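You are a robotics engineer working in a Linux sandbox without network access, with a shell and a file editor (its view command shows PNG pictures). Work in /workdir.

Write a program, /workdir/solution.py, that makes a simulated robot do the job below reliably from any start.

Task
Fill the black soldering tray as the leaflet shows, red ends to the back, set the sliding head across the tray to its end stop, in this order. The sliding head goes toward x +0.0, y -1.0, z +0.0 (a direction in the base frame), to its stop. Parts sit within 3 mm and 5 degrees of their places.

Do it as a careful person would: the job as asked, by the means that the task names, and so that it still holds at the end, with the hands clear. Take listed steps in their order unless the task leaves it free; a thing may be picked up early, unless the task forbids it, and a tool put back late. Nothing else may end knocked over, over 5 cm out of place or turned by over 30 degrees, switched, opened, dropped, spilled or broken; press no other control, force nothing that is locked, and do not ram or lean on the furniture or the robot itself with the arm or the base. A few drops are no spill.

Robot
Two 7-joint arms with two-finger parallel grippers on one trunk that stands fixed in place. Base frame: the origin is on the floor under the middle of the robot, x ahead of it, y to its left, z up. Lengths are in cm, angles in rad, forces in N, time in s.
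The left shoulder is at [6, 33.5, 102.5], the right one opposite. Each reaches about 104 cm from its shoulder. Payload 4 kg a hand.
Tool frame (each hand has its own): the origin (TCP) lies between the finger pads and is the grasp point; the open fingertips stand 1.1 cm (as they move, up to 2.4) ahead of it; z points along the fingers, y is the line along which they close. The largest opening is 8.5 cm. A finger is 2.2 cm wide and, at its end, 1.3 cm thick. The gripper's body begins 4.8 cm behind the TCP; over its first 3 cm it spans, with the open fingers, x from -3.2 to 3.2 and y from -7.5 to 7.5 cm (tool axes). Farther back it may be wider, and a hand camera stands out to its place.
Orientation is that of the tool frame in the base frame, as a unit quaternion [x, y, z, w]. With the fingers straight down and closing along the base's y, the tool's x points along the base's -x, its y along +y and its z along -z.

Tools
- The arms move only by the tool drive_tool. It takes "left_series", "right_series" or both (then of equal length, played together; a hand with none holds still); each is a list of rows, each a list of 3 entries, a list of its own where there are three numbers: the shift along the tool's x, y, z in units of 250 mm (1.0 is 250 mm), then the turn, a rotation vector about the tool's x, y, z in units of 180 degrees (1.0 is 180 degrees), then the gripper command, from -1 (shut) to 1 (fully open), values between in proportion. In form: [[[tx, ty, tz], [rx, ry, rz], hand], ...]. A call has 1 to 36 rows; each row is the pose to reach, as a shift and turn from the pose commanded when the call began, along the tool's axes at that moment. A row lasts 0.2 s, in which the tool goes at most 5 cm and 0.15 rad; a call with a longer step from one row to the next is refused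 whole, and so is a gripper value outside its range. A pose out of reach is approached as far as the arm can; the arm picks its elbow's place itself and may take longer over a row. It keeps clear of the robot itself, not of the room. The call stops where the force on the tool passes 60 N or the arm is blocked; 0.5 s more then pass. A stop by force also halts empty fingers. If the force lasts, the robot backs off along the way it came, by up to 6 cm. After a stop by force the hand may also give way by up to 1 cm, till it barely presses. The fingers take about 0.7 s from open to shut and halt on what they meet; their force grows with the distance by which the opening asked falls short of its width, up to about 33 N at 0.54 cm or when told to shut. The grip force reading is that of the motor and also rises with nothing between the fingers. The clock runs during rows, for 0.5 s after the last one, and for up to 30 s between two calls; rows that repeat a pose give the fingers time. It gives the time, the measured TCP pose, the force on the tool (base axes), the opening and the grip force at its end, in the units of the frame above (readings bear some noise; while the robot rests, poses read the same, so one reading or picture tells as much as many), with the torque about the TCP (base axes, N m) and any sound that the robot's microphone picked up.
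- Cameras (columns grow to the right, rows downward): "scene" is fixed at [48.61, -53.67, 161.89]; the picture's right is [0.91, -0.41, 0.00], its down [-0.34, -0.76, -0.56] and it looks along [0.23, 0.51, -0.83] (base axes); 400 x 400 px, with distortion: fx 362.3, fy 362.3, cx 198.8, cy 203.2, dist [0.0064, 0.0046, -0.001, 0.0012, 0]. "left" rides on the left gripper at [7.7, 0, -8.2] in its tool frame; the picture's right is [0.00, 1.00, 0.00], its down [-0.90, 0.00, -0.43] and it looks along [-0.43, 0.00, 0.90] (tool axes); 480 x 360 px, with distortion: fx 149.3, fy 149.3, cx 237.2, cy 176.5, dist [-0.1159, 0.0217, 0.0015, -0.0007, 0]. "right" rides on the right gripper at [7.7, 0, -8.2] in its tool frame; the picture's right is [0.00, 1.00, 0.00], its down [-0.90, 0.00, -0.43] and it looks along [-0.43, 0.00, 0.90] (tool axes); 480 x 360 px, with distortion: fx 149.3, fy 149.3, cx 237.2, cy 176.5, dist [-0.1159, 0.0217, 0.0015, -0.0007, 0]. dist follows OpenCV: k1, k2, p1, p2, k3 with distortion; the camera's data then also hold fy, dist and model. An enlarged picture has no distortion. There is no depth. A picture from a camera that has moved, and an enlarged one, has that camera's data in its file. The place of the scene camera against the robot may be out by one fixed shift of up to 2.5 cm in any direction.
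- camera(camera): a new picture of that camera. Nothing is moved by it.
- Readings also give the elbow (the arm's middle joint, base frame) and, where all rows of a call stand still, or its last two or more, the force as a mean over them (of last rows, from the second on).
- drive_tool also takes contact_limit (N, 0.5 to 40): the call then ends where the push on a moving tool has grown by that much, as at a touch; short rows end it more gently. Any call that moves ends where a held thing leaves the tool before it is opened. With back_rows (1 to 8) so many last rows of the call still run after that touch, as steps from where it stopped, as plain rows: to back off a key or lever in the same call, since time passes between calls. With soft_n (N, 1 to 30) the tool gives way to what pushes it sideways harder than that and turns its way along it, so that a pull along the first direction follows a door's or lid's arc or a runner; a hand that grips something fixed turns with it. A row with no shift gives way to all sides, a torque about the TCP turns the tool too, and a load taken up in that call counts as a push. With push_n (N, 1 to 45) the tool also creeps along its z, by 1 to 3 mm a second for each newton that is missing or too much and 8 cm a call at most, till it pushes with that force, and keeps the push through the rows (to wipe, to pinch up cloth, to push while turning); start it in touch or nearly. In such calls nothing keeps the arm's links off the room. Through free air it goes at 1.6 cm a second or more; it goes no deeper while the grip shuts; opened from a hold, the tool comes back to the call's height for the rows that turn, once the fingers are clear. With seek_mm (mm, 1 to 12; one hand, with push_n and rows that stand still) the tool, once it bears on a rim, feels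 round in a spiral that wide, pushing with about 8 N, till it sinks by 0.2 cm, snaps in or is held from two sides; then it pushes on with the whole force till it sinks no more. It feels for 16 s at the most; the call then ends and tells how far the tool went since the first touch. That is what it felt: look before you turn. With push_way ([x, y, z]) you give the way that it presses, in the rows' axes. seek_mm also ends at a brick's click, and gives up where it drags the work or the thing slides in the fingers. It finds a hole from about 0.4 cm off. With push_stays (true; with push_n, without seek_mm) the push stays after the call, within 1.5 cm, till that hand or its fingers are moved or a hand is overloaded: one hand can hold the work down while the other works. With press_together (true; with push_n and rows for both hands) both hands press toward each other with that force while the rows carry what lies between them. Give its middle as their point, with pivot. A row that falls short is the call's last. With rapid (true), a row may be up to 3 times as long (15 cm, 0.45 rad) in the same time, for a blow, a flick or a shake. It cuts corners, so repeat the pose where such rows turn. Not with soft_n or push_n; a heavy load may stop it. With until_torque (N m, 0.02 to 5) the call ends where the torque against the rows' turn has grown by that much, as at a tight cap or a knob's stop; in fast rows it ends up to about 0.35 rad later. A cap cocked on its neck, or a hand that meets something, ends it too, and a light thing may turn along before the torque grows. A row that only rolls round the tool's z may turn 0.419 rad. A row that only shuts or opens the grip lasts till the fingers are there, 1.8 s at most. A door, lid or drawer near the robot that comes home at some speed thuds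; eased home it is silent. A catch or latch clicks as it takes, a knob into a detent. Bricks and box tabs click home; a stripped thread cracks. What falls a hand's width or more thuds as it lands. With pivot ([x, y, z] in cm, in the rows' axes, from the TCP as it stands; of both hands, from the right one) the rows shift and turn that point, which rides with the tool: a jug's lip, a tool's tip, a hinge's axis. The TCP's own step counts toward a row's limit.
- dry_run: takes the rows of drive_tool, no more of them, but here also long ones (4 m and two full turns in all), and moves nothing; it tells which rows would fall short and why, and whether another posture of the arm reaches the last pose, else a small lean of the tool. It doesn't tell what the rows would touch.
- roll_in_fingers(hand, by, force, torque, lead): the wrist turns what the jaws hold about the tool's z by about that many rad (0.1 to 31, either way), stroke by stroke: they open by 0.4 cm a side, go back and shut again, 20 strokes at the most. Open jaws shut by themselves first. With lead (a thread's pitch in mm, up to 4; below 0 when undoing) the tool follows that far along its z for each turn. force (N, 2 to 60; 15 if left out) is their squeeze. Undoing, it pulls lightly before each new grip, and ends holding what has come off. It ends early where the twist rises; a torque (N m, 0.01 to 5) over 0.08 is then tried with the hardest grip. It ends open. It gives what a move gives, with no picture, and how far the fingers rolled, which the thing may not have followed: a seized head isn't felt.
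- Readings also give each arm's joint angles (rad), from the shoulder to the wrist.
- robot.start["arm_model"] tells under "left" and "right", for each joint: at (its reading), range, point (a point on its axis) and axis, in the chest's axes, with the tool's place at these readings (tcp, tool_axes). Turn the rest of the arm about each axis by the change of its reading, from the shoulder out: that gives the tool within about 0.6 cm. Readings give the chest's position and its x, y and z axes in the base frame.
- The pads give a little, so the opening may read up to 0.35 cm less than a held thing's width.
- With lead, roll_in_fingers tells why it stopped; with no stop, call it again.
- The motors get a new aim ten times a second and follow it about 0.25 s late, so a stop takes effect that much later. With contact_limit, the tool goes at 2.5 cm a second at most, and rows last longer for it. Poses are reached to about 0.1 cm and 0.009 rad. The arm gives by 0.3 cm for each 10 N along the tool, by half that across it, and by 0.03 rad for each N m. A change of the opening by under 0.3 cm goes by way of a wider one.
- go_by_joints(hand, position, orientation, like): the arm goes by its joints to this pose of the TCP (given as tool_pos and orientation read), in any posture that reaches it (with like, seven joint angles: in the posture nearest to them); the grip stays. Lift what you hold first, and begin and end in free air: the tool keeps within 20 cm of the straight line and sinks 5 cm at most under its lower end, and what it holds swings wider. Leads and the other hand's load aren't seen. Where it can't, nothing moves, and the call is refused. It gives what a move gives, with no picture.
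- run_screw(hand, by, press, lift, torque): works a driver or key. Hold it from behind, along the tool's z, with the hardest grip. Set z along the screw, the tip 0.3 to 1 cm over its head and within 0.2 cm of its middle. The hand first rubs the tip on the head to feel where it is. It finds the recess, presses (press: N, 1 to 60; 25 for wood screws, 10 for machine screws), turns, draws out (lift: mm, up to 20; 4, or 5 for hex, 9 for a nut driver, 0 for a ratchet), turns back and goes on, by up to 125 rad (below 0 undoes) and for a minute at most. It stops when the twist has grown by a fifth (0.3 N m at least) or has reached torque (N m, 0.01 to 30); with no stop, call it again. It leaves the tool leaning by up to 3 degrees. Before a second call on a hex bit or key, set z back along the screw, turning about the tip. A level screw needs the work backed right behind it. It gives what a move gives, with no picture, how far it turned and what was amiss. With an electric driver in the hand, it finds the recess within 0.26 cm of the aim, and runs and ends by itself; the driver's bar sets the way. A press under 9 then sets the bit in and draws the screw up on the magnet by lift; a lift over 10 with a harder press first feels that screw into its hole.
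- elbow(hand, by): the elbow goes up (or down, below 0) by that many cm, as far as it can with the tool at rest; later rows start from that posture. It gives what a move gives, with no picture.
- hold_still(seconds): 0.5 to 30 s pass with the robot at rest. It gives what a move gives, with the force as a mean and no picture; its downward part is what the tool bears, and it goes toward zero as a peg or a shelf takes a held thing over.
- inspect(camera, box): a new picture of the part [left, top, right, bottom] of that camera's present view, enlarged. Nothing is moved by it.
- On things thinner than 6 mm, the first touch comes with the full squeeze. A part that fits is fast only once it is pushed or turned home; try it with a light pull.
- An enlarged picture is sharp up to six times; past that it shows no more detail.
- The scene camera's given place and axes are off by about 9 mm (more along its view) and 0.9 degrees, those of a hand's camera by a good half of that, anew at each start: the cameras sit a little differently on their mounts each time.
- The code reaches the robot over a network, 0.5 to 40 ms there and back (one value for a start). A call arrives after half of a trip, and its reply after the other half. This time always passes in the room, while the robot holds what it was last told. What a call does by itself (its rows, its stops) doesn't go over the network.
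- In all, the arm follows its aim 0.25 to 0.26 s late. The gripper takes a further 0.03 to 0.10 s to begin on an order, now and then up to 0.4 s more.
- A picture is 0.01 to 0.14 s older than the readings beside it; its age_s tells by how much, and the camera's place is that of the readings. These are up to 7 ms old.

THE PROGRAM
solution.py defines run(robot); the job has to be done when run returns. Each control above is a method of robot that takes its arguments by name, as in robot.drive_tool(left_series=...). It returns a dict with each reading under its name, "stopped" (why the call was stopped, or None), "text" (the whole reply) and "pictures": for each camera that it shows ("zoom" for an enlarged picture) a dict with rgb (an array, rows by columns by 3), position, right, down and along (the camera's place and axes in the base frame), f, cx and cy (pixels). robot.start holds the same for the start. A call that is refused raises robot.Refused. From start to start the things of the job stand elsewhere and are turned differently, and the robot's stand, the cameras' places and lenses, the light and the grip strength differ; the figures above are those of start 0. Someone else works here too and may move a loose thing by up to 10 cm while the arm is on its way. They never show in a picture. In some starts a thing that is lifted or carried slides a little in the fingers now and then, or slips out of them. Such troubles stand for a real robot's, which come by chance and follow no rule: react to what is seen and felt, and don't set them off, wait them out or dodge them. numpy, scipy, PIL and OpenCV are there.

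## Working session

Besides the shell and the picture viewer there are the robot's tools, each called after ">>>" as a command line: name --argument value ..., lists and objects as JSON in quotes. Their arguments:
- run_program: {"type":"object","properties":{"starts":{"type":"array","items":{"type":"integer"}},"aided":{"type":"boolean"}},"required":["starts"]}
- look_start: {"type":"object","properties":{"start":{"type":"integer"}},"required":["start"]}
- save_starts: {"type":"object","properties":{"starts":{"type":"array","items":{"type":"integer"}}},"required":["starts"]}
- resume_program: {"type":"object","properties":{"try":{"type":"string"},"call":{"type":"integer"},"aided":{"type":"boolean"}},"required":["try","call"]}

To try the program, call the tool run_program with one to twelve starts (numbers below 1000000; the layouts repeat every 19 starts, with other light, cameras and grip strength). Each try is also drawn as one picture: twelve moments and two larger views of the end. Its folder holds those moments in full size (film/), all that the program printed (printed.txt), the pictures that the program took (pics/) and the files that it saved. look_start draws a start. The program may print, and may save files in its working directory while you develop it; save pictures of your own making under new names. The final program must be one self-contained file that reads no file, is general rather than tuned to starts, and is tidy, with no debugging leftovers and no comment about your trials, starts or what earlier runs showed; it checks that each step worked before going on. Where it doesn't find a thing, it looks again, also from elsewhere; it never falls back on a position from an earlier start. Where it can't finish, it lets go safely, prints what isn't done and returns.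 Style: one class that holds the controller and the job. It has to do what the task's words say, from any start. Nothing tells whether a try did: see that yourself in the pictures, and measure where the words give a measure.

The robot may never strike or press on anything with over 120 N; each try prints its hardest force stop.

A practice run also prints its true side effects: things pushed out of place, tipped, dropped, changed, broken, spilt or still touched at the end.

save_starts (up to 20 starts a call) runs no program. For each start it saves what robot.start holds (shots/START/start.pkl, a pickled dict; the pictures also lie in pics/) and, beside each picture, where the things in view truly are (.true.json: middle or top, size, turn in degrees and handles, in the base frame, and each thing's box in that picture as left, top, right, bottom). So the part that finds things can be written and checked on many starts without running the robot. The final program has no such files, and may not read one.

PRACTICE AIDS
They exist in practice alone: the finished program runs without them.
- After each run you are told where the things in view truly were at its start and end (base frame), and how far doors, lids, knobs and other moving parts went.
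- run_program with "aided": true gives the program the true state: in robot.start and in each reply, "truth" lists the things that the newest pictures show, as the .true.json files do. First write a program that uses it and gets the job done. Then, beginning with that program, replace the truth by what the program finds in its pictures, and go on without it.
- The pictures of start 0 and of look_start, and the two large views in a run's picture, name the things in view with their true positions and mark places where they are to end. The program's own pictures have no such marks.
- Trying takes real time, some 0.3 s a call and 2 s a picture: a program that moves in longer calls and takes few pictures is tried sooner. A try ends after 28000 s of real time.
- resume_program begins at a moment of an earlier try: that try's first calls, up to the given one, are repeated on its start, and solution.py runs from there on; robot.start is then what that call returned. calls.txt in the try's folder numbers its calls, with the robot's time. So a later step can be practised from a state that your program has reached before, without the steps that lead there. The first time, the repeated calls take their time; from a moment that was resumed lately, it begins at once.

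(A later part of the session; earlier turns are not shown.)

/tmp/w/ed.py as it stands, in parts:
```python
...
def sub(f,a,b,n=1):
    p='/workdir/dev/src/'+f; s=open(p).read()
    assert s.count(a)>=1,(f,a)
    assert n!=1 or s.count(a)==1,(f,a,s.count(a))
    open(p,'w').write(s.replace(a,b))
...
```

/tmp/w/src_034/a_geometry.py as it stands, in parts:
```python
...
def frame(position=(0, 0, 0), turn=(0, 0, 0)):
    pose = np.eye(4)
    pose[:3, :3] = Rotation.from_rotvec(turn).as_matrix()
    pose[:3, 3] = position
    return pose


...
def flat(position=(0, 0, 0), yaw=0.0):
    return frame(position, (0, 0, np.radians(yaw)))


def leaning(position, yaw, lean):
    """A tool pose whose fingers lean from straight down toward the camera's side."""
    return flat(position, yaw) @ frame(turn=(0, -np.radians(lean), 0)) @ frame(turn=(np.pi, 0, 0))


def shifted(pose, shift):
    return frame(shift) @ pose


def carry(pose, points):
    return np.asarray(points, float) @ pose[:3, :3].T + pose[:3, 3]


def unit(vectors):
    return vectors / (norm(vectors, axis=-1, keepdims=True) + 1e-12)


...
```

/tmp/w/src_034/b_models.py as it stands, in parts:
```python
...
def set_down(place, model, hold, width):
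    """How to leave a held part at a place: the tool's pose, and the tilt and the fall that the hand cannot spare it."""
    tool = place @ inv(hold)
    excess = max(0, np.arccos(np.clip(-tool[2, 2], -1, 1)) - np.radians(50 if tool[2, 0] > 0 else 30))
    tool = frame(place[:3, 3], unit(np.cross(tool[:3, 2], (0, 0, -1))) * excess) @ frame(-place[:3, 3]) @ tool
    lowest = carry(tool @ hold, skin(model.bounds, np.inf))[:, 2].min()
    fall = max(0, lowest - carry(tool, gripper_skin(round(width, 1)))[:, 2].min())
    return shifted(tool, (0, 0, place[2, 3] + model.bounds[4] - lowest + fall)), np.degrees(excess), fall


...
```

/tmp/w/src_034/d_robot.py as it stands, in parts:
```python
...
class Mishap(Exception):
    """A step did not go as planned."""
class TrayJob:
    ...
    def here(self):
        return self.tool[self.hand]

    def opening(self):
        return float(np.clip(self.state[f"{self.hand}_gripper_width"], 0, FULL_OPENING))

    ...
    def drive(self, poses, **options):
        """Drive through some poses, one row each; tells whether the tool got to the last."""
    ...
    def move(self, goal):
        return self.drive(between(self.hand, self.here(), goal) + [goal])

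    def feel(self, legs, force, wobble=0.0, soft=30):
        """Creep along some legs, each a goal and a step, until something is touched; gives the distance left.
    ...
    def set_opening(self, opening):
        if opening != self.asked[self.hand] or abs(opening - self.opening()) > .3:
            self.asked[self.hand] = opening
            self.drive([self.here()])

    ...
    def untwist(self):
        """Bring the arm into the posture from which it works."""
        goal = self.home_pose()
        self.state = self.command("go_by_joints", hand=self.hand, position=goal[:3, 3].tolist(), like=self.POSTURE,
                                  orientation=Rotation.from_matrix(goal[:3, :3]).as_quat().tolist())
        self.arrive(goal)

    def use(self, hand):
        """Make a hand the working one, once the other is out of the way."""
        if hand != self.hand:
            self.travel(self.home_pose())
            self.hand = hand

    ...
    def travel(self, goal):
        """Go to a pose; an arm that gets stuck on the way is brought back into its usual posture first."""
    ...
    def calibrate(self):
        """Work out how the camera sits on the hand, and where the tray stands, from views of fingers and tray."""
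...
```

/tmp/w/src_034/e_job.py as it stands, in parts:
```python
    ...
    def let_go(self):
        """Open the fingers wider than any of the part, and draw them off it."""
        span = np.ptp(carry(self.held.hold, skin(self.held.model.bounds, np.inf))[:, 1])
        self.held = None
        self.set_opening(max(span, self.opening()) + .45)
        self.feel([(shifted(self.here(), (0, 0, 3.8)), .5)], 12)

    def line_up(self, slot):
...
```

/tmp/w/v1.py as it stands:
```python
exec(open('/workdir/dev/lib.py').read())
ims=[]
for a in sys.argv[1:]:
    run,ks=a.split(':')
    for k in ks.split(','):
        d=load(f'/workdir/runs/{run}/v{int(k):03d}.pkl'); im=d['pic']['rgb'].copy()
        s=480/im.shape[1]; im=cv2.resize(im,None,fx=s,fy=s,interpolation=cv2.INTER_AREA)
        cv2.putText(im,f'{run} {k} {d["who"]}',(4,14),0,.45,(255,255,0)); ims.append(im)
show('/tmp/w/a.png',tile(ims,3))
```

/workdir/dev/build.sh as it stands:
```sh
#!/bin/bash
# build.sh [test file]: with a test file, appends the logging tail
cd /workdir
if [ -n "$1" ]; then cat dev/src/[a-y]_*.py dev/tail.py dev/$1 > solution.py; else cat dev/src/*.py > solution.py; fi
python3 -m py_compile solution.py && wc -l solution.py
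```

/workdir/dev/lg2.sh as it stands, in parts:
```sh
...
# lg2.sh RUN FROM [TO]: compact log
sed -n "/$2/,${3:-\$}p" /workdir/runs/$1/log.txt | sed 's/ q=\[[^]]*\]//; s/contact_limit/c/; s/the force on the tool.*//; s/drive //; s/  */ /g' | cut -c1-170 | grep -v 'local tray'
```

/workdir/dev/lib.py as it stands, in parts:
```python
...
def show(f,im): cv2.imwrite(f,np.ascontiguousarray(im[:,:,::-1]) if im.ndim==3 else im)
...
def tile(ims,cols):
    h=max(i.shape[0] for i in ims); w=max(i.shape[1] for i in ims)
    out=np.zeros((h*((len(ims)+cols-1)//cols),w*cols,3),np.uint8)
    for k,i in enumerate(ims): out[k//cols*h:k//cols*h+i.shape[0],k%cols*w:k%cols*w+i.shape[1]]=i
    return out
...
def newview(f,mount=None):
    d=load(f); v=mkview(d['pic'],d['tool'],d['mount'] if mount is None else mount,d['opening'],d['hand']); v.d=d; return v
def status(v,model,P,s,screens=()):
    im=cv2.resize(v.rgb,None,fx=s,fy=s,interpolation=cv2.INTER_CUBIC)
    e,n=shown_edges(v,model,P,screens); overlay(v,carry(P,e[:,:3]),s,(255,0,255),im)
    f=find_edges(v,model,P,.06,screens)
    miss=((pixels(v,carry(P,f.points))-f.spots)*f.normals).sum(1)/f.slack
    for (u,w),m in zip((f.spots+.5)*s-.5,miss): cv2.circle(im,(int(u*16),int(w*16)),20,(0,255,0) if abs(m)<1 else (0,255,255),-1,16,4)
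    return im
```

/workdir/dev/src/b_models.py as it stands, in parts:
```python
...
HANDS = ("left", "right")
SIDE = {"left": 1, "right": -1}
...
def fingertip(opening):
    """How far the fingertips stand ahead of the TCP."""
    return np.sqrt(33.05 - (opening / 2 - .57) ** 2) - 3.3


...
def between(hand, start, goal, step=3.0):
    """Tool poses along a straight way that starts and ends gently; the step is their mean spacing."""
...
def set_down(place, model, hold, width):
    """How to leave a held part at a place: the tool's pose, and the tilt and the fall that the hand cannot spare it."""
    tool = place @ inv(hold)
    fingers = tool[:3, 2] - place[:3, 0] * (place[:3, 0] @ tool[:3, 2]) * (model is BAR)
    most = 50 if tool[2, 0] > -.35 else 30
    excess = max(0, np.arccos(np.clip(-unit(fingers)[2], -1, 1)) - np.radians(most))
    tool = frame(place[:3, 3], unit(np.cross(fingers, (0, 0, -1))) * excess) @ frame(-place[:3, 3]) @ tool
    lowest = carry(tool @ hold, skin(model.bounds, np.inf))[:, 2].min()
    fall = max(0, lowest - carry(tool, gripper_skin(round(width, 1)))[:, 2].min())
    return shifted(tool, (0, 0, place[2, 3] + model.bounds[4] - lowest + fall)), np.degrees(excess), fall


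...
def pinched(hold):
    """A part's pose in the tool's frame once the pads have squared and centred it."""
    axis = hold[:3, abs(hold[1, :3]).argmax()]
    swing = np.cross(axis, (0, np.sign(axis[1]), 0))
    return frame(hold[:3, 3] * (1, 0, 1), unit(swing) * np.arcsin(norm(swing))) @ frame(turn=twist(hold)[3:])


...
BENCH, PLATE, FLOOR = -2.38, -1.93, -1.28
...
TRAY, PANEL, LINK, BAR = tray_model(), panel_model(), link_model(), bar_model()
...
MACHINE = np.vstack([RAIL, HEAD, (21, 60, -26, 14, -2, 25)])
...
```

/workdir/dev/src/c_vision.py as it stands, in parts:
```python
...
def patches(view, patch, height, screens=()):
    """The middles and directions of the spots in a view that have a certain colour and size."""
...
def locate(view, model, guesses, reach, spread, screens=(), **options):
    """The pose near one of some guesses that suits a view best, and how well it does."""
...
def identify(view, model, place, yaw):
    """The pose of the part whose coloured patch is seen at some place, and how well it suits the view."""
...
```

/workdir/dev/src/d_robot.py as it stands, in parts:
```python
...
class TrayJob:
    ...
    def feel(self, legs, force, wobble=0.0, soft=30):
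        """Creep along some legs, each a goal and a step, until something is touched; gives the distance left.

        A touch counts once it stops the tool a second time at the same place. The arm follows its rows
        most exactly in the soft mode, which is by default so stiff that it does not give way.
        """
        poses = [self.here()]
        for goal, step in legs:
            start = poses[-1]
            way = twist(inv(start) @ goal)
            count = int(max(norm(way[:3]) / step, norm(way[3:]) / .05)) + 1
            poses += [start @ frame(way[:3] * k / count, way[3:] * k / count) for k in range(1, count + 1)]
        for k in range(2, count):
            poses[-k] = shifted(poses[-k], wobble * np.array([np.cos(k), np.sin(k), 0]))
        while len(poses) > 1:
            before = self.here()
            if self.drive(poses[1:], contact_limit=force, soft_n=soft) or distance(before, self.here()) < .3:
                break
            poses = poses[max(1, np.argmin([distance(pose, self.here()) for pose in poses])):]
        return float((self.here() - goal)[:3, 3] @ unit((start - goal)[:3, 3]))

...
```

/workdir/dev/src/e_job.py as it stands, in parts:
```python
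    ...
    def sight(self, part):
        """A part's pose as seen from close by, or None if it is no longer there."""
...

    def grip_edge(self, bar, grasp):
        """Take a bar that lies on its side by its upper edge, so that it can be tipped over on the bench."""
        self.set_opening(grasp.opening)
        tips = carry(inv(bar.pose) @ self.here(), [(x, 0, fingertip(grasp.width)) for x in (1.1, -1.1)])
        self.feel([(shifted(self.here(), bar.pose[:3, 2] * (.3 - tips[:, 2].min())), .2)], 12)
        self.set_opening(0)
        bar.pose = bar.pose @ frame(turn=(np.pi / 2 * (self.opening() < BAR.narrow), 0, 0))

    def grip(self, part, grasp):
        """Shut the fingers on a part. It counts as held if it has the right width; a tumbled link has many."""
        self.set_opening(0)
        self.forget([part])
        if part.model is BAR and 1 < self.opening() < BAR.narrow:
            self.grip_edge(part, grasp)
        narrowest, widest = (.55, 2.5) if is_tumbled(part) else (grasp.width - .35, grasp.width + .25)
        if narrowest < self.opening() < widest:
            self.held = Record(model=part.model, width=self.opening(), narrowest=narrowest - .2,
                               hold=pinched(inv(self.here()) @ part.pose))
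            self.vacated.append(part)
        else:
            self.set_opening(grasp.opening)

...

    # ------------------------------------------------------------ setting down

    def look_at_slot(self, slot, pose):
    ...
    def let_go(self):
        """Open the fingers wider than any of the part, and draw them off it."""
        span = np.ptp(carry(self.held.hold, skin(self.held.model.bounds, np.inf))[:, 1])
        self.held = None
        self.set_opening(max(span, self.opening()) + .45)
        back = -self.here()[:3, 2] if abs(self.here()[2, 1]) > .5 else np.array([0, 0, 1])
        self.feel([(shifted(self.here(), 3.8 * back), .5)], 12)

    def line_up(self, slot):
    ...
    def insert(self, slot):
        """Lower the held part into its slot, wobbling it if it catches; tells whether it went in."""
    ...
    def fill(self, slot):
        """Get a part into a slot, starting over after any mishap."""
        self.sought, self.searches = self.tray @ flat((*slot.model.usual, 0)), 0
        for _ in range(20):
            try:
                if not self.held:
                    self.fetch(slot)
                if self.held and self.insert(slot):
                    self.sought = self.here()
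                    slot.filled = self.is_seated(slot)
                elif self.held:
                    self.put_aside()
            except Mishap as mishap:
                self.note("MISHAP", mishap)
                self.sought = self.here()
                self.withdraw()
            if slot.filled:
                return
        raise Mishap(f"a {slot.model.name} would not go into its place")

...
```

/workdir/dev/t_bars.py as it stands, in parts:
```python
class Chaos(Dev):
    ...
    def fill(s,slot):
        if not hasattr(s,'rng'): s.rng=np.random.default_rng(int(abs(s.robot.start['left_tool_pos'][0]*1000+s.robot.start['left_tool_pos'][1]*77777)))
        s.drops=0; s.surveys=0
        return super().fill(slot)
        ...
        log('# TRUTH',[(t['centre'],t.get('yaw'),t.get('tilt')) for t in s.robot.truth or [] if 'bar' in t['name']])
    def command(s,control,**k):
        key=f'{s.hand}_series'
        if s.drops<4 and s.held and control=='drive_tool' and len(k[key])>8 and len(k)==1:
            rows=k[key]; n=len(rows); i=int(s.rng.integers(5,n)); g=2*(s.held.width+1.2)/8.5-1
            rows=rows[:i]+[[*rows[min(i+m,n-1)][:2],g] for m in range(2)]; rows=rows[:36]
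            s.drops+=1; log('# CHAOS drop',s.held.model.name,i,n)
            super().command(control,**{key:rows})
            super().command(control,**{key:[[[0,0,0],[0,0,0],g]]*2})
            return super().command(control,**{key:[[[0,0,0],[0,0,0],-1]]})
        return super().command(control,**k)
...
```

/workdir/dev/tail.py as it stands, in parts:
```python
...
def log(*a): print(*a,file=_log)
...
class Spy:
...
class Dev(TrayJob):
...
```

```bash
cd /workdir; cat > dev/t_x.py <<'EOF'
def run(robot):
    s=Dev(Spy(robot))
    for s.hand in HANDS: s.untwist()
    s.calibrate()
    def bar():
        r=robot.camera(camera='right')
        return max([t for t in r['truth'] if 'bar' in t['name']],key=lambda t:t['centre'][1])
    s.travel(leaning((66,-31,90),0,10))
    todo=list(VAR); rng=np.random.default_rng(1); t=bar(); ups=[]
    for n in range(110):
        if not todo: break
        side=45<t['tilt']<135
        bite,roll,fall=todo.pop(0) if side else (rng.choice([.4,1.0]),rng.choice([55,62]),rng.choice([2.5,3.2,4]))
        w,h=(1.2,1.39) if side else (1.39,1.2)
        yaw=(t['yaw']+90)%180-90
        T=leaning(t['centre'],yaw,12); tips=carry(T,[(x,0,fingertip(w)) for x in (1.1,-1.1)])
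        T=shifted(T,(*(np.array(t['centre'])-tips.mean(0))[:2],t['centre'][2]+h/2-bite-.12-tips[:,2].min()))
        s.asked['right']=2.6; s.drive(between('right',s.here(),shifted(T,(0,0,3)))+between('right',shifted(T,(0,0,3)),T,.8)+[T]); s.set_opening(0); wd=s.opening()
        hold=inv(s.here())@flat(t['centre'],yaw)
        P=flat((69,-30,74.92+fall),0)@frame(turn=(-np.radians(roll),0,0)); T=P@inv(hold); U=shifted(s.here(),(0,0,4))
        s.drive(between('right',s.here(),U)+between('right',U,T)+[T])
        s.set_opening(w+.45+(.9 if bite>.7 else 0)); U=s.here()@frame((0,0,-3.8))
        s.drive(between('right',s.here(),U,.6)+between('right',U,leaning((68,-31,82),0,10))); t=bar()
        flip=(45<t['tilt']<135)!=side
        if side: print(bite,roll,fall,f'w{wd:.2f}',t['centre'][1],t['tilt'],'FLIP' if flip else '')
        else: ups.append(f"{bite}/{roll}/{fall}{'F' if flip else ''}")
    print(' '.join(ups))
VAR=[(b,50,f) for f in (1.5,2,2.5,3,1.0,3.5) for b in (.4,1.0)]*2
EOF
dev/build.sh t_x.py
```

```text
1534 solution.py
```

>>> run_program --starts '[3,6]' --aided true

```text
start 3: the program ran to its end; ended at 1257 s after 636 calls; force stops 0; side effects: none; picture: runs/039_start3/film.png
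truly, at the start (base frame, cm): red-ended solar panel middle [54.2, 28.4, 75.5], turned -178.0 degrees; red-ended solar panel middle [54.4, 21.7, 75.5], turned -176.0 degrees; red-ended solar panel middle [54.7, 15.0, 75.5], turned 3.0 degrees; red-ended solar panel middle [54.9, 8.3, 75.5], turned -179.0 degrees; red-ended solar panel middle [55.2, 1.6, 75.5], turned 1.0 degrees; red-ended solar panel middle [55.4, -5.1, 75.5], turned -178.0 degrees; red-ended solar panel middle [55.6, -11.8, 75.5], turned -180.0 degrees; red-ended solar panel middle [55.9, -18.5, 75.5], turned 2.0 degrees; copper link middle [72.2, 36.9, 74.7], turned -15.0 degrees; copper link middle [63.2, 32.2, 74.7], turned -3.0 degrees; copper link middle [76.0, 31.1, 74.7], turned -32.0 degrees; copper link middle [81.2, 34.5, 74.7], turned -29.0 degrees; hold-down bar middle [74.5, -31.5, 74.6], turned -1.0 degrees; hold-down bar middle [70.3, -38.1, 74.6], turned -13.0 degrees; sliding head middle [76.1, 21.0, 85.6], slid to 0.0 (shut 0.0, open 41.0); long panel board middle [55.0, 5.0, 74.7], turned -88.0 degrees
truly, at the end (base frame, cm): red-ended solar panel middle [54.2, 28.4, 75.5], turned -178.0 degrees; red-ended solar panel middle [54.4, 21.7, 75.5], turned -176.0 degrees; red-ended solar panel middle [54.7, 15.0, 75.5], turned 3.0 degrees; red-ended solar panel middle [54.9, 8.3, 75.5], turned -179.0 degrees; red-ended solar panel middle [55.2, 1.6, 75.5], turned 1.0 degrees; red-ended solar panel middle [55.4, -5.1, 75.5], turned -178.0 degrees; red-ended solar panel middle [55.6, -11.8, 75.5], turned -180.0 degrees; red-ended solar panel middle [55.9, -18.5, 75.5], turned 2.0 degrees; copper link middle [72.2, 36.9, 74.7], turned -15.0 degrees; copper link middle [63.2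, 32.2, 74.7], turned -3.0 degrees; copper link middle [76.0, 31.1, 74.7], turned -32.0 degrees; copper link middle [81.2, 34.5, 74.7], turned -29.0 degrees; hold-down bar middle [69.0, -30.8, 74.7], turned 0.0 degrees; hold-down bar middle [70.3, -38.1, 74.6], turned -13.0 degrees; sliding head middle [76.1, 21.0, 85.6], slid to 0.0 (shut 0.0, open 41.0); new brush middle [62.5, -48.0, 76.3], turned -90.0 degrees
truly, parts that move: sliding head slides from 0 (shut) to 410 (open) mm: 0 at the start, 0 to 0 on the way, 0 at the end
0.4 50 1.5 w1.22 -30.7 90 
1.0 50 1.5 w1.19 -31.0 90 
0.4 50 2 w1.24 -30.7 90 
1.0 50 2 w1.19 -30.8 90 
0.4 50 2.5 w1.19 -30.4 90 
1.0 50 2.5 w1.18 -31.9 180 FLIP
0.4 50 3 w1.21 -31.5 90 
1.0 50 3 w1.19 -31.0 90 
0.4 50 1.0 w1.20 -30.6 90 
1.0 50 1.0 w1.20 -31.1 90 
0.4 50 3.5 w1.21 -30.2 90 
1.0 50 3.5 w1.20 -30.6 90 
0.4 50 1.5 w1.19 -32.5 0 FLIP
1.0 50 1.5 w1.19 -30.7 90 
0.4 50 2 w1.18 -30.4 90 
1.0 50 2 w1.20 -30.9 90 
0.4 50 2.5 w1.20 -30.5 90 
1.0 50 2.5 w1.20 -30.6 90 
0.4 50 3 w1.23 -32.0 180 FLIP
1.0 50 3 w1.21 -31.0 90 
0.4 50 1.0 w1.20 -30.6 90 
1.0 50 1.0 w1.21 -30.8 90 
0.4 50 3.5 w1.18 -30.9 90 
1.0 50 3.5 w1.22 -30.8 90 
0.4/62/4.0 1.0/55/2.5 1.0/62/2.5 0.4/62/3.2 0.4/62/2.5 0.4/62/3.2 0.4/55/4.0F 1.0/62/3.2 1.0/55/3.2 1.0/55/2.5 0.4/55/4.0F 0.4/55/3.2 1.0/55/3.2 0.4/55/4.0 0.4/55/3.2 0.4/55/4.0 1.0/62/2.5 1.0/55/3.2 1.0/55/4.0 0.4/55/4.0 0.4/62/2.5 0.4/55/3.2 0.4/62/3.2 1.0/62/4.0 0.4/55/4.0 1.0/62/3.2 0.4/55/3.2 1.0/62/4.0 0.4/62/4.0 0.4/55/4.0 1.0/62/4.0F 1.0/62/4.0 0.4/55/3.2 1.0/55/4.0 1.0/62/4.0 0.4/62/4.0 0.4/55/3.2 0.4/55/4.0 1.0/62/4.0 1.0/55/3.2 1.0/55/4.0 0.4/62/3.2 0.4/62/3.2 1.0/62/2.5 0.4/55/4.0 1.0/62/4.0 1.0/62/4.0 0.4/55/3.2 0.4/62/4.0 0.4/62/3.2 1.0/55/3.2 1.0/55/4.0 1.0/62/3.2 1.0/55/3.2 0.4/55/4.0 1.0/62/2.5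 1.0/62/2.5 0.4/62/4.0 0.4/55/2.5 0.4/62/2.5 0.4/62/4.0 0.4/62/3.2 1.0/55/3.2 0.4/62/3.2 1.0/55/3.2 1.0/62/3.2 0.4/62/3.2 1.0/55/3.2 1.0/62/2.5 1.0/55/4.0 0.4/55/4.0 1.0/62/2.5 1.0/62/2.5 0.4/55/2.5 0.4/55/4.0 0.4/62/4.0 0.4/62/4.0 0.4/55/3.2 0.4/55/3.2F

start 6: the program ran to its end; ended at 1179 s after 592 calls; force stops 0; side effects: none; picture: runs/039_start6/film.png
truly, at the start (base frame, cm): red-ended solar panel middle [55.1, 23.9, 75.5], turned 179.0 degrees; red-ended solar panel middle [55.0, 17.2, 75.5], turned -179.0 degrees; red-ended solar panel middle [54.9, 10.5, 75.5], turned 0.0 degrees; red-ended solar panel middle [54.8, 3.8, 75.5], turned 178.0 degrees; red-ended solar panel middle [54.7, -2.9, 75.5], turned -2.0 degrees; red-ended solar panel middle [54.6, -9.6, 75.5], turned 179.0 degrees; red-ended solar panel middle [54.5, -16.3, 75.5], turned 177.0 degrees; red-ended solar panel middle [54.5, -23.0, 75.5], turned -1.0 degrees; copper link middle [61.0, 28.5, 74.7], turned 9.0 degrees; copper link middle [67.6, 34.0, 74.7], turned 6.0 degrees; copper link middle [71.9, 36.0, 74.7], turned 1.0 degrees; hold-down bar middle [73.8, -29.8, 74.6], turned 1.0 degrees; hold-down bar middle [67.7, -39.2, 74.6], turned -3.0 degrees; sliding head middle [76.1, 21.0, 85.6], slid to 0.0 (shut 0.0, open 41.0); long panel board middle [54.8, 0.4, 74.7], turned -91.0 degrees; red test lead middle [59.5, 47.8, 74.3]
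truly, at the end (base frame, cm): red-ended solar panel middle [55.1, 23.9, 75.5], turned 179.0 degrees; red-ended solar panel middle [55.0, 17.2, 75.5], turned -179.0 degrees; red-ended solar panel middle [54.9, 10.5, 75.5], turned 0.0 degrees; red-ended solar panel middle [54.8, 3.8, 75.5], turned 178.0 degrees; red-ended solar panel middle [54.7, -2.9, 75.5], turned -2.0 degrees; red-ended solar panel middle [54.6, -9.6, 75.5], turned 179.0 degrees; red-ended solar panel middle [54.5, -16.3, 75.5], turned 177.0 degrees; red-ended solar panel middle [54.5, -23.0, 75.5], turned -1.0 degrees; copper link middle [61.0, 28.5, 74.7], turned 9.0 degrees; copper link middle [67.6, 34.0, 74.7], turned 6.0 degrees; copper link middle [71.9, 36.0, 74.7], turned 1.0 degrees; hold-down bar middle [69.1, -32.1, 74.6], turned 0.0 degrees; hold-down bar middle [67.7, -39.2, 74.6], turned -3.0 degrees; sliding head middle [76.1, 21.0, 85.6], slid to 0.0 (shut 0.0, open 41.0); new brush middle [62.5, -48.0, 76.3], turned -90.0 degrees; brush hood middle [68.5, -65.0, 81.3], turned -90.0 degrees
truly, parts that move: sliding head slides from 0 (shut) to 410 (open) mm: 0 at the start, 0 to 0 on the way, 0 at the end
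0.4 50 1.5 w1.20 -30.6 90 
1.0 50 1.5 w1.21 -30.9 90 
0.4 50 2 w1.21 -30.7 90 
1.0 50 2 w1.19 -30.7 90 
0.4 50 2.5 w1.18 -30.8 90 
1.0 50 2.5 w1.16 -30.6 90 
0.4 50 3 w1.21 -31.8 180 FLIP
1.0 50 3 w1.17 -31.4 90 
0.4 50 1.0 w1.20 -30.7 90 
1.0 50 1.0 w1.19 -31.0 90 
0.4 50 3.5 w1.21 -30.2 90 
1.0 50 3.5 w1.21 -30.4 90 
0.4 50 1.5 w1.19 -30.5 90 
1.0 50 1.5 w1.20 -30.6 90 
0.4 50 2 w1.19 -31.8 0 FLIP
1.0 50 2 w1.19 -30.5 90 
0.4 50 2.5 w1.19 -31.7 180 FLIP
1.0 50 2.5 w1.18 -30.9 90 
0.4 50 3 w1.20 -30.6 90 
1.0 50 3 w1.18 -30.8 90 
0.4 50 1.0 w1.17 -30.9 90 
1.0 50 1.0 w1.18 -30.9 90 
0.4 50 3.5 w1.19 -30.8 90 
1.0 50 3.5 w1.17 -32.1 0 FLIP
0.4/62/4.0 1.0/55/2.5 1.0/62/2.5 0.4/62/3.2 0.4/62/2.5 0.4/62/3.2 0.4/55/4.0F 1.0/62/3.2 1.0/55/3.2 1.0/55/2.5 0.4/55/4.0 0.4/55/3.2 1.0/55/3.2 0.4/55/4.0 0.4/55/3.2 0.4/55/4.0 1.0/62/2.5 1.0/55/3.2 1.0/55/4.0 0.4/55/4.0 0.4/62/2.5 0.4/55/3.2 0.4/62/3.2 1.0/62/4.0 0.4/55/4.0F 1.0/62/3.2 0.4/55/3.2 1.0/62/4.0 0.4/62/4.0 0.4/55/4.0 1.0/62/4.0 1.0/62/4.0 0.4/55/3.2 1.0/55/4.0 1.0/62/4.0 0.4/62/4.0 0.4/55/3.2 0.4/55/4.0 1.0/62/4.0 1.0/55/3.2 1.0/55/4.0 0.4/62/3.2 0.4/62/3.2 1.0/62/2.5 0.4/55/4.0 1.0/62/4.0 1.0/62/4.0 0.4/55/3.2 0.4/62/4.0 0.4/62/3.2 1.0/55/3.2 1.0/55/4.0 1.0/62/3.2 1.0/55/3.2 0.4/55/4.0 1.0/62/2.5 1.0/62/2.5F 0.4/62/4.0 0.4/55/2.5 0.4/62/2.5 0.4/62/4.0 0.4/62/3.2 1.0/55/3.2 0.4/62/3.2 1.0/55/3.2 1.0/62/3.2 0.4/62/3.2 1.0/55/3.2 1.0/62/2.5 1.0/55/4.0 0.4/55/4.0 1.0/62/2.5F
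```

```bash
cd /workdir/dev/src; cat > /tmp/w/e51.py <<'EOF'
import sys; sys.path.insert(0,'/tmp/w')
from ed import *
between('b_models.py', '    fingers = tool[:3, 2] - place', '    lowest = carry(tool @ hold', '''    excess = max(0, np.arccos(np.clip(-tool[2, 2], -1, 1)) - np.radians(50 if tool[2, 0] > 0 else 30))
    tool = frame(place[:3, 3], unit(np.cross(tool[:3, 2], (0, 0, -1))) * excess) @ frame(-place[:3, 3]) @ tool
''')
between('e_job.py', '    def grip_edge(', '    def grip(self', '')
sub('e_job.py', '''        if part.model is BAR and 1 < self.opening() < BAR.narrow:
            self.grip_edge(part, grasp)
''', '')
sub('e_job.py', '''        back = -self.here()[:3, 2] if abs(self.here()[2, 1]) > .5 else np.array([0, 0, 1])
        self.feel([(shifted(self.here(), 3.8 * back), .5)], 12)
''', '''        self.feel([(shifted(self.here(), (0, 0, 3.8)), .5)], 12)
''')
sub('e_job.py', '''    # ------------------------------------------------------------ setting down
''', '''    def take_over(self, bar, offset):
        """Grip a bar that the other hand holds out; gives the new hold, or None."""
        grasp = leaning((offset, 0, fingertip(1.4) - .35), 0, 0)
        self.set_opening(3.2)
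        self.travel(bar @ frame((0, 0, 4.2)) @ grasp)
        bar = self.sight(Record(model=BAR, pose=bar, examined=True))
        if bar is None or self.feel([(bar @ frame((0, 0, 2)) @ grasp, .4), (bar @ grasp, .2)], 4) > .5:
            return None
        self.set_opening(0)
        hold = pinched(inv(self.here()) @ bar)
        return Record(model=BAR, width=self.opening(), narrowest=.85, hold=hold) if BAR.narrow < self.opening() < 1.65 else None

    def hand_over(self):
        """A bar that feels narrow is held by its holed faces; pass it to the other hand, a quarter turn round."""
        giver, taker = HANDS[::SIDE[self.hand]]
        given, taken = self.held, None
        hold = given.hold @ flat(yaw=180 * (given.hold[0, 0] < 0))
        bar = self.tray @ frame((-4, -6, 4.8))
        self.travel(bar @ frame(turn=(-SIDE[giver] * np.pi / 4, 0, 0)) @ inv(hold))
        bar = self.here() @ hold @ frame(turn=(SIDE[giver] * np.pi / 2, 0, 0))
        offset = -hold[:3, 0] @ (hold[:3, 3] - (0, 0, 2)) + np.copysign(6.2, hold[2, 0])
        try:
            self.hand, self.held = taker, None
            taken = self.take_over(bar, offset)
        finally:
            self.hand, keeper = (giver, taker) if taken else (taker, giver)
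            self.set_opening(3.2)
            self.move(self.here() @ frame((0, 0, -6)))
            self.use(keeper)
            self.held = taken or given
        if not taken:
            raise Mishap("the other hand did not get hold of a bar")

    # ------------------------------------------------------------ setting down
''')
sub('e_job.py', '''                if self.held and self.insert(slot):''', '''                if self.held and slot.model is BAR and self.held.width < BAR.narrow:
                    self.hand_over()
                if self.held and self.insert(slot):''')
EOF
python3 /tmp/w/e51.py; cd /workdir; python3 - <<'EOF'
s=open('/workdir/dev/t_bars.py').read()
s=s.replace("if s.drops<4 and s.held and control","if s.drops<4 and s.held and s.held.width>1.3 and not getattr(s,'over',0) and control")
s=s.replace("s.drops=0; s.surveys=0","s.drops=0; s.surveys=0; s.over=0")
s=s.replace("i=int(s.rng.integers(5,n))","i=int(s.rng.integers(n//2,n))")
s=s.replace("    def command(","    def hand_over(s):\n        s.over=1; log('# HANDOVER',s.hand); super().hand_over()\n    def command(")
open('/workdir/dev/t_bars.py','w').write(s)
EOF
dev/build.sh t_bars.py
```

```text
1557 solution.py
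```

>>> run_program --starts '[1,6]' --aided true

```text
start 1: the program ran to its end; ended at 271 s after 112 calls; force stops 0; side effects: none; picture: runs/040_start1/film.png
truly, at the start (base frame, cm): red-ended solar panel middle [57.5, 29.0, 75.5], turned 179.0 degrees; red-ended solar panel middle [57.5, 22.3, 75.5], turned -179.0 degrees; red-ended solar panel middle [57.4, 15.6, 75.5], turned 0.0 degrees; red-ended solar panel middle [57.3, 8.9, 75.5], turned 178.0 degrees; red-ended solar panel middle [57.3, 2.2, 75.5], turned -2.0 degrees; red-ended solar panel middle [57.2, -4.5, 75.5], turned 179.0 degrees; red-ended solar panel middle [57.1, -11.2, 75.5], turned 177.0 degrees; red-ended solar panel middle [57.0, -17.9, 75.5], turned -1.0 degrees; copper link middle [64.9, 31.8, 74.7], turned -13.0 degrees; copper link middle [68.4, 31.8, 74.7], turned -23.0 degrees; copper link middle [72.9, 33.5, 74.7], turned -14.0 degrees; copper link middle [88.3, 27.8, 74.7], turned -17.0 degrees; hold-down bar middle [72.2, -31.2, 74.6], turned -2.0 degrees; hold-down bar middle [70.7, -37.6, 74.6], turned -11.0 degrees; sliding head middle [76.1, 21.0, 85.6], slid to 0.0 (shut 0.0, open 41.0); long panel board middle [57.3, 5.6, 74.7], turned -91.0 degrees
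truly, at the end (base frame, cm): red-ended solar panel middle [57.5, 29.0, 75.5], turned 179.0 degrees; red-ended solar panel middle [57.5, 22.3, 75.5], turned -179.0 degrees; red-ended solar panel middle [57.4, 15.6, 75.5], turned 0.0 degrees; red-ended solar panel middle [57.3, 8.9, 75.5], turned 178.0 degrees; red-ended solar panel middle [57.3, 2.2, 75.5], turned -2.0 degrees; red-ended solar panel middle [57.2, -4.5, 75.5], turned 179.0 degrees; red-ended solar panel middle [57.1, -11.2, 75.5], turned 177.0 degrees; red-ended solar panel middle [54.3, -19.4, 75.3], turned -8.0 degrees; copper link middle [64.9, 31.8, 74.7], turned -13.0 degrees; copper link middle [68.4, 31.8, 74.7], turned -23.0 degrees; copper link middle [72.9, 33.5, 74.7], turned -14.0 degrees; copper link middle [88.3, 27.8, 74.7], turned -17.0 degrees; hold-down bar middle [73.7, -1.9, 76.8], turned 90.0 degrees; hold-down bar middle [68.8, -22.9, 75.4], turned -41.0 degrees; sliding head middle [76.1, 21.0, 85.6], slid to 0.0 (shut 0.0, open 41.0); long panel board middle [57.3, 5.6, 74.7], turned -91.0 degrees
truly, parts that move: sliding head slides from 0 (shut) to 410 (open) mm: 0 at the start, 0 to 0 on the way, 0 at the end
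stopped

start 6: the program ran to its end; ended at 546 s after 223 calls; force stops 0; side effects: none; picture: runs/040_start6/film.png
truly, at the start (base frame, cm): red-ended solar panel middle [55.1, 23.9, 75.5], turned 179.0 degrees; red-ended solar panel middle [55.0, 17.2, 75.5], turned -179.0 degrees; red-ended solar panel middle [54.9, 10.5, 75.5], turned 0.0 degrees; red-ended solar panel middle [54.8, 3.8, 75.5], turned 178.0 degrees; red-ended solar panel middle [54.7, -2.9, 75.5], turned -2.0 degrees; red-ended solar panel middle [54.6, -9.6, 75.5], turned 179.0 degrees; red-ended solar panel middle [54.5, -16.3, 75.5], turned 177.0 degrees; red-ended solar panel middle [54.5, -23.0, 75.5], turned -1.0 degrees; copper link middle [61.0, 28.5, 74.7], turned 9.0 degrees; copper link middle [67.6, 34.0, 74.7], turned 6.0 degrees; copper link middle [71.9, 36.0, 74.7], turned 1.0 degrees; hold-down bar middle [73.8, -29.8, 74.6], turned 1.0 degrees; hold-down bar middle [67.7, -39.2, 74.6], turned -3.0 degrees; sliding head middle [76.1, 21.0, 85.6], slid to 0.0 (shut 0.0, open 41.0); long panel board middle [54.8, 0.4, 74.7], turned -91.0 degrees; red test lead middle [59.5, 47.8, 74.3]
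truly, at the end (base frame, cm): red-ended solar panel middle [55.1, 23.9, 75.5], turned 179.0 degrees; red-ended solar panel middle [55.0, 17.2, 75.5], turned -179.0 degrees; red-ended solar panel middle [54.9, 10.5, 75.5], turned 0.0 degrees; red-ended solar panel middle [54.8, 3.8, 75.5], turned 178.0 degrees; red-ended solar panel middle [55.1, -3.0, 75.5], turned 1.0 degrees; red-ended solar panel middle [54.6, -9.6, 75.5], turned 179.0 degrees; red-ended solar panel middle [54.5, -16.3, 75.5], turned 177.0 degrees; red-ended solar panel middle [54.5, -23.0, 75.5], turned -1.0 degrees; copper link middle [61.0, 28.5, 74.7], turned 9.0 degrees; copper link middle [67.6, 34.0, 74.7], turned 6.0 degrees; hold-down bar middle [73.6, -1.9, 76.8], turned 90.0 degrees; hold-down bar middle [67.3, -2.0, 76.8], turned -90.0 degrees; sliding head middle [76.1, 21.0, 85.6], slid to 0.0 (shut 0.0, open 41.0); long panel board middle [54.8, 0.4, 74.7], turned -91.0 degrees; red test lead middle [59.5, 47.8, 74.3]; leaflet middle [100.5, 10.4, 87.3], turned -72.0 degrees
truly, parts that move: sliding head slides from 0 (shut) to 410 (open) mm: 0 at the start, 0 to 0 on the way, 0 at the end
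Done: the tray is filled and the head stands at its stop.
```

```bash
cd /workdir; cat > dev/lg4.sh <<'EOF'
#!/bin/bash
grep -E '^# (FILL|PLAN|CHAOS|MISHAP|INSERT|ASIDE|TRUTH|HANDOVER|identify)|REFUSED' /workdir/runs/$1/log.txt | sed -E 's/([0-9]\.[0-9])[0-9]+/\1/g; s/  */ /g; s/\[ /[/g; s/ att .*//' | cut -c1-130
EOF
chmod +x dev/lg4.sh; dev/lg4.sh 040_start1 | tail -32; echo; dev/lg4.sh 040_start6 | grep -v identify; n=$(grep -n HANDOVER runs/040_start6/log.txt | head -1 | cut -d: -f1); sed -n "$((n)),$((n+32))p" runs/040_start6/log.txt | sed 's/ q=\[[^]]*\]//; s/contact_limit/c/; s/the force on the tool.*//; s/drive //; s/  */ /g' | cut -c1-190
```

```text
# PLAN left bar [72.9 -8.7 76.8] cost 5.3 room 0.8
# INSERT bar wobble 0.1 left 0.0
# FILL 13 bar call 57 t 150.1
# PLAN right bar [70.6 -37.4 74.4] cost 4.0 room 0.9
# MISHAP a part slipped out of the fingers
# identify bar 0.9 [70.6 -37.5 74.3 -0.0 0.0 2.9]
# TRUTH [([73.7, -1.9, 76.8], 90.0, 0), ([70.7, -37.6, 74.6], -11.0, 0)]
# PLAN right bar [70.6 -37.5 74.4] cost 3.5 room 0.9
# CHAOS drop bar 16 19
# MISHAP a part slipped out of the fingers
# identify bar 0.8 [68.4 -22.9 74.2 -0.0 -0.2 2.4]
# TRUTH [([73.7, -1.9, 76.8], 90.0, 0), ([68.8, -22.9, 75.4], -41.0, 4)]
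# identify bar 0.8 [68.4 -23.1 74.2 -0.0 -0.2 2.4]
# TRUTH [([73.7, -1.9, 76.8], 90.0, 0), ([68.8, -22.9, 75.4], -41.0, 4)]
# identify bar 0.8 [68.3 -23.1 74.0 -0.2 -0.7 2.3]
# TRUTH [([73.7, -1.9, 76.8], 90.0, 0), ([68.8, -22.9, 75.4], -41.0, 4)]
# identify bar 0.8 [68.3 -22.9 74.3 -0.0 -0.2 2.4]
# TRUTH [([73.7, -1.9, 76.8], 90.0, 0), ([68.8, -22.9, 75.4], -41.0, 4)]
# identify bar 0.8 [68.3 -23.2 73.9 -0.2 -0.7 2.3]
# TRUTH [([73.7, -1.9, 76.8], 90.0, 0), ([68.8, -22.9, 75.4], -41.0, 4)]
# identify bar 0.7 [68.2 -23.1 73.9 -0.2 -0.6 2.3]
# TRUTH [([73.7, -1.9, 76.8], 90.0, 0), ([68.8, -22.9, 75.4], -41.0, 4)]
# identify bar 0.8 [68.5 -23.0 74.2 -0.0 -0.2 2.4]
# TRUTH [([73.7, -1.9, 76.8], 90.0, 0), ([68.8, -22.9, 75.4], -41.0, 4)]
# identify bar 0.8 [68.4 -23.1 74.0 -0.2 -0.7 2.3 ]
# TRUTH [([73.7, -1.9, 76.8], 90.0, 0), ([68.8, -22.9, 75.4], -41.0, 4)]
# identify bar 0.8 [68.3 -23.1 74.1 -0.2 -0.7 2.3]
# TRUTH [([73.7, -1.9, 76.8], 90.0, 0), ([68.8, -22.9, 75.4], -41.0, 4)]
# identify bar 0.8 [68.3 -23.0 74.2 -0.0 -0.2 2.4]
# TRUTH [([73.7, -1.9, 76.8], 90.0, 0), ([68.8, -22.9, 75.4], -41.0, 4)]
# identify bar 0.8 [68.4 -23.0 74.2 -0.0 -0.2 2.4]
# TRUTH [([73.7, -1.9, 76.8], 90.0, 0), ([68.8, -22.9, 75.4], -41.0, 4)]

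# FILL 12 bar call 25 t 74.2
# TRUTH [([73.8, -29.8, 74.6], 1.0, 0), ([67.7, -39.2, 74.6], -3.0, 0)]
# PLAN right bar [73.8 -29.6 74.4] cost 3.6 room 0.9
# CHAOS drop bar 21 32
# MISHAP a part slipped out of the fingers
# TRUTH [([60.1, -5.6, 74.7], 86.0, 90), ([67.7, -39.2, 74.6], -3.0, 0)]
# PLAN right bar [60.2 -5.0 74.3 ] cost 7.5 room 0.2
# HANDOVER right
# MISHAP the other hand did not get hold of a bar
# HANDOVER right
# MISHAP the other hand did not get hold of a bar
# HANDOVER right
# MISHAP the other hand did not get hold of a bar
# HANDOVER right
# MISHAP the other hand did not get hold of a bar
# HANDOVER right
# MISHAP the other hand did not get hold of a bar
# HANDOVER right
# MISHAP the other hand did not get hold of a bar
# HANDOVER right
# MISHAP the other hand did not get hold of a bar
# HANDOVER right
# MISHAP the other hand did not get hold of a bar
# HANDOVER right
# MISHAP the other hand did not get hold of a bar
# HANDOVER right
# MISHAP the other hand did not get hold of a bar
# HANDOVER right
# MISHAP the other hand did not get hold of a bar
# HANDOVER right
# MISHAP the other hand did not get hold of a bar
# HANDOVER right
# ASIDE [64.5 32.0 74.5] tilt 0.0
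# MISHAP a part slipped out of the fingers
# TRUTH [([64.6, 31.7, 74.6], 1.0, 0), ([67.7, -39.2, 74.6], -3.0, 0)]
# PLAN left bar [64.6 31.5 74.4] cost 4.2 room 0.9
# INSERT bar wobble 0.1 left 0.0
# FILL 13 bar call 187 t 446.5
# PLAN right bar [67.5 -39.1 74.5] cost 4.1 room 0.9
# CHAOS drop bar 23 24
# MISHAP a part slipped out of the fingers
# TRUTH [([73.6, -1.9, 76.8], 90.0, 0), ([68.5, -2.5, 76.8], -90.0, 12)]
# PLAN right bar [68.6 -2.4 76.7] cost 4.5 room 0.6
# PLAN right bar [68.5 -1.8 77.5] cost 2.5 room 0.9
# PLAN right bar [68.5 -2.6 77.4] cost 3.6 room 0.8
# INSERT bar wobble 0.1 left 0.0
# HANDOVER right
 [50] t=134.8 r n=26 p=[66.24, -9.68, 82.55] F=[0.6, 0.1, -0.8] w=1.22 g=22.8 
 [51] t=135.9 l n=1 p=[45.87, 34.85, 104.86] F=[-0.3, -0.4, 0.0] w=3.24 g=0.0 
 [52] t=140.3 l n=18 p=[72.68, -3.57, 85.61] F=[-0.6, 0.0, 0.6] w=3.24 g=0.0 
 [53] look 19 sight left [72.6 -7.9 81. ] r=14.8
 truth n bar [66.4, -8.1, 80.9] 0.0 45
# sight 0.396 [-0.135 0.15 -0.169 0.007 -0.01 0.002]
# sight 0.91 [-0.132 0.159 0.788 0.024 -0.064 0.002]
 [54] t=144.0 l n=14 p=[72.6, -5.43, 83.26] F=[0.1, -1.1, 0.4] w=3.24 g=0.2 {'c': 4, 'soft_n': 30} 
 [55] t=144.9 l n=1 p=[72.51, -5.67, 83.41] F=[0.5, 1.1, 0.1] w=0.01 g=18.4 
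 [56] t=146.0 l n=1 p=[72.51, -5.67, 83.4] F=[-0.2, 0.4, -0.2] w=3.21 g=0.1 
 [57] t=147.2 l n=3 p=[72.13, -1.56, 87.87] F=[0.5, -0.2, -0.1] w=3.21 g=0.0 
 [58] t=151.5 l n=18 p=[45.86, 34.99, 105.29] F=[-0.3, 0.7, -0.6] w=3.21 g=0.1 
# MISHAP the other hand did not get hold of a bar
 [59] t=153.6 r n=8 p=[66.35, -9.79, 86.35] F=[-0.1, -0.7, -0.6] w=1.22 g=22.3 {'c': 12, 'soft_n': 30} 
# HANDOVER right
 [60] t=155.0 r n=3 p=[66.13, -9.77, 82.65] F=[-0.9, 0.1, -0.8] w=1.22 g=22.8 
 [61] t=159.3 l n=18 p=[72.99, -3.69, 85.72] F=[-0.8, 0.3, 0.6] w=3.21 g=0.1 
 [62] look 20 sight left [72.6 -7.9 81.1] r=14.8
 truth n bar [66.3, -8.1, 80.9] 0.0 45
# sight 0.388 [-0.352 0.178 -0.14 0.006 -0.018 -0.002]
# sight 0.899 [-0.317 0.194 0.911 0.029 -0.068 -0.002]
 [63] t=163.0 l n=14 p=[72.43, -5.46, 83.5] F=[-0.6, 0.1, 0.9] w=3.21 g=0.1 {'c': 4, 'soft_n': 30} 
 [64] t=163.9 l n=1 p=[72.43, -5.47, 83.49] F=[-0.6, 0.2, 0.3] w=0.0 g=18.9 
 [65] t=165.0 l n=1 p=[72.43, -5.47, 83.48] F=[0.3, -0.3, 0.4] w=3.23 g=0.0 
 [66] t=166.4 l n=4 p=[71.98, -1.44, 87.8] F=[0.1, -0.6, 0.2] w=3.23 g=0.0 
 [67] t=170.5 l n=17 p=[46.12, 34.79, 105.08] F=[-0.4, 0.1, 0.2] w=3.23 g=0.0 
# MISHAP the other hand did not get hold of a bar
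 [68] t=172.6 r n=8 p=[66.12, -9.74, 86.53] F=[0.7, 0.0, -1.6] w=1.22 g=23.0 {'c': 12, 'soft_n': 30} 
# HANDOVER right
 [69] t=173.9 r n=3 p=[66.15, -9.49, 82.64] F=[0.1, -0.1, -1.3] w=1.22 g=22.2 
 [70] t=178.3 l n=18 p=[72.93, -3.68, 85.68] F=[-0.1, 0.2, -0.4] w=3.23 g=0.0 
 [71] look 21 sight left [72.6 -7.9 81.1] r=14.8
```

```bash
cd /workdir; grep -E "look [0-9]+ (notice|survey)" runs/040_start1/log.txt | tail -12; ks=$(grep -E "look [0-9]+ notice" runs/040_start1/log.txt | tail -3 | awk '{print $3}' | paste -sd,); python3 /tmp/w/v1.py 040_start1:$ks 040_start6:19
```

```text
  [96] look 35 survey right [ 70.5 -10.1  74. ] r=21.4
  [97] look 36 notice right [ 67.1 -21.8  75.3] r=17.1
  [99] look 37 survey right [ 70.5 -10.1  74. ] r=21.4
  [100] look 38 notice right [ 68.7 -22.8  75.3] r=17.1
  [102] look 39 survey right [ 70.5 -10.1  74. ] r=21.4
  [103] look 40 notice right [ 68.8 -22.9  75.3] r=17.1
  [105] look 41 survey right [ 70.5 -10.1  74. ] r=21.4
  [106] look 42 notice right [ 67.2 -21.7  75.3] r=17.1
  [108] look 43 survey right [ 70.5 -10.1  74. ] r=21.4
  [109] look 44 notice right [ 68.5 -22.7  75.3] r=17.1
  [111] look 45 survey right [ 70.5 -10.1  74. ] r=21.4
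  [112] look 46 notice right [ 68.6 -22.9  75.3] r=17.1
```

View /tmp/w/a.png

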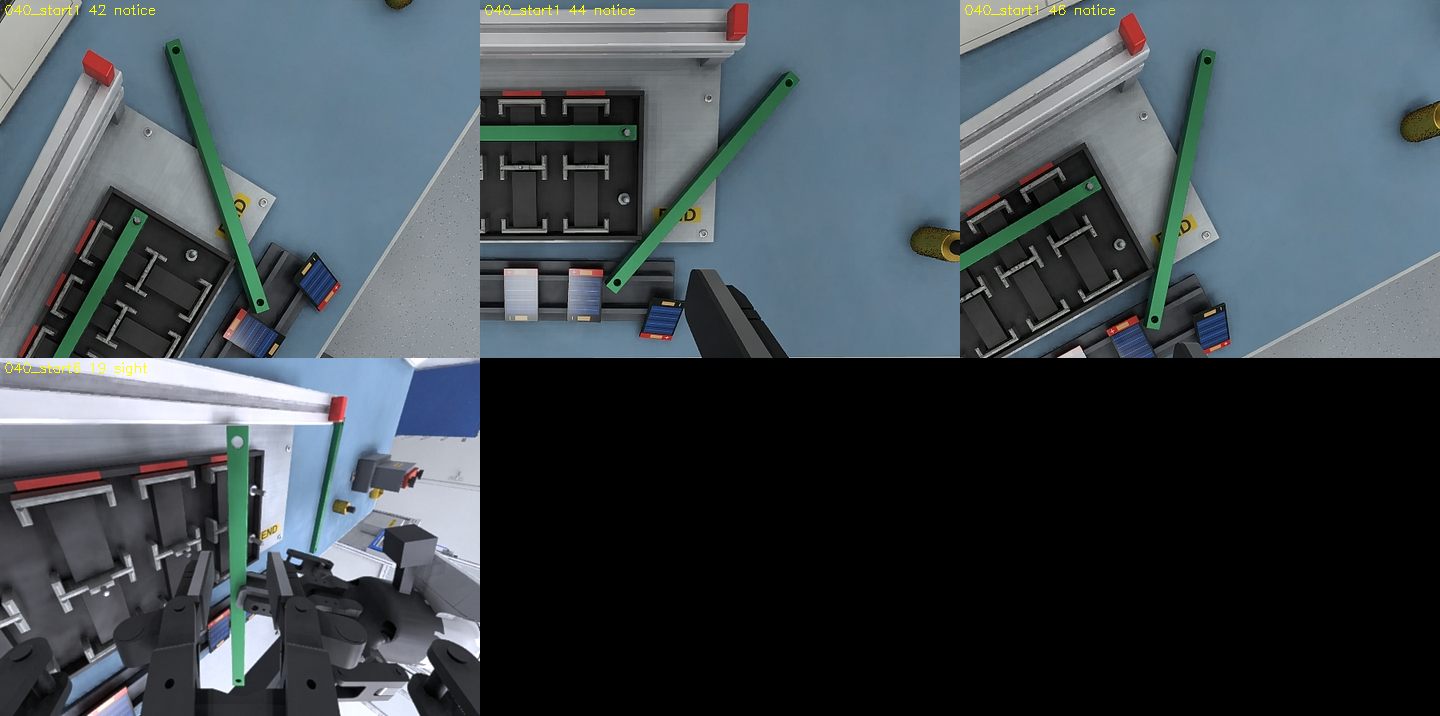

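```bash
cd /workdir; cat > /tmp/w/b3.py <<'EOF'
exec(open('/workdir/dev/lib.py').read())
ims=[]
for k in (42,44):
    v=newview(f'/workdir/runs/040_start1/v{k:03d}.pkl'); d=v.d; v.screens.append((d['tray'],MACHINE)); H=d['tray'][2,3]+BENCH+1.3
    t=[t for t in d['truth'] if 'bar' in t['name']][1]; print(t)
    for place,yw in patches(v,BAR.patch,H):
        if norm(place-d['point'])>5: continue
        P,q=identify(v,BAR,place,yw); print(place,yw,q,P[:3,3],np.degrees(np.arcsin(P[2,:2])))
        ims.append(status(v,BAR,P,1.4))
        for pitch in (0,4,-4):
          G=flat(t['centre'],t['yaw'])@frame(turn=(0,np.radians(pitch),0))
          Q,q=locate(v,BAR,[G],.4,(.8,.8,.8,.1,.1,.2)); print('  from truth',pitch,q,Q[:3,3],np.degrees(np.arcsin(Q[2,:2])))
print(v.rgb.shape,v.focus)
show('/tmp/w/a.png',tile(ims,2))
EOF
python3 /tmp/w/b3.py
```

```text
{'name': 'hold-down bar', 'centre': [68.8, -22.9, 75.4], 'size': [28.2, 1.4, 1.2], 'yaw': -41.0, 'tilt': 4, 'foot_top_z': [74.0, 76.8]}
[ 68.656 -22.999  75.256] 140.48711013793945 0.8341708542713567 [ 68.387 -23.189  74.099] [  0.766 -33.189]
  from truth 0 0.8426395939086294 [ 68.798 -23.072  75.1  ] [-1.795  6.202]
  from truth 4 0.8535353535353535 [ 68.823 -23.072  75.147] [-2.094  5.907]
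  from truth -4 0.7801047120418848 [ 68.342 -23.345  74.318] [ -1.436 -18.118]
{'name': 'hold-down bar', 'centre': [68.8, -22.9, 75.4], 'size': [28.2, 1.4, 1.2], 'yaw': -41.0, 'tilt': 4, 'foot_top_z': [74.0, 76.8]}
[ 68.506 -22.778  75.256] 140.60365295410156 0.8622448979591837 [ 68.356 -23.008  74.213] [ 2.128 -9.528]
  from truth 0 0.9390862944162437 [ 68.666 -22.924  75.026] [-2.307  5.563]
  from truth 4 0.9390862944162437 [ 68.693 -22.926  75.071] [-2.621  5.478]
  from truth -4 0.6526315789473685 [ 68.495 -23.069  74.383] [-6.616  6.752]
(358, 480, 3) 313.1
```

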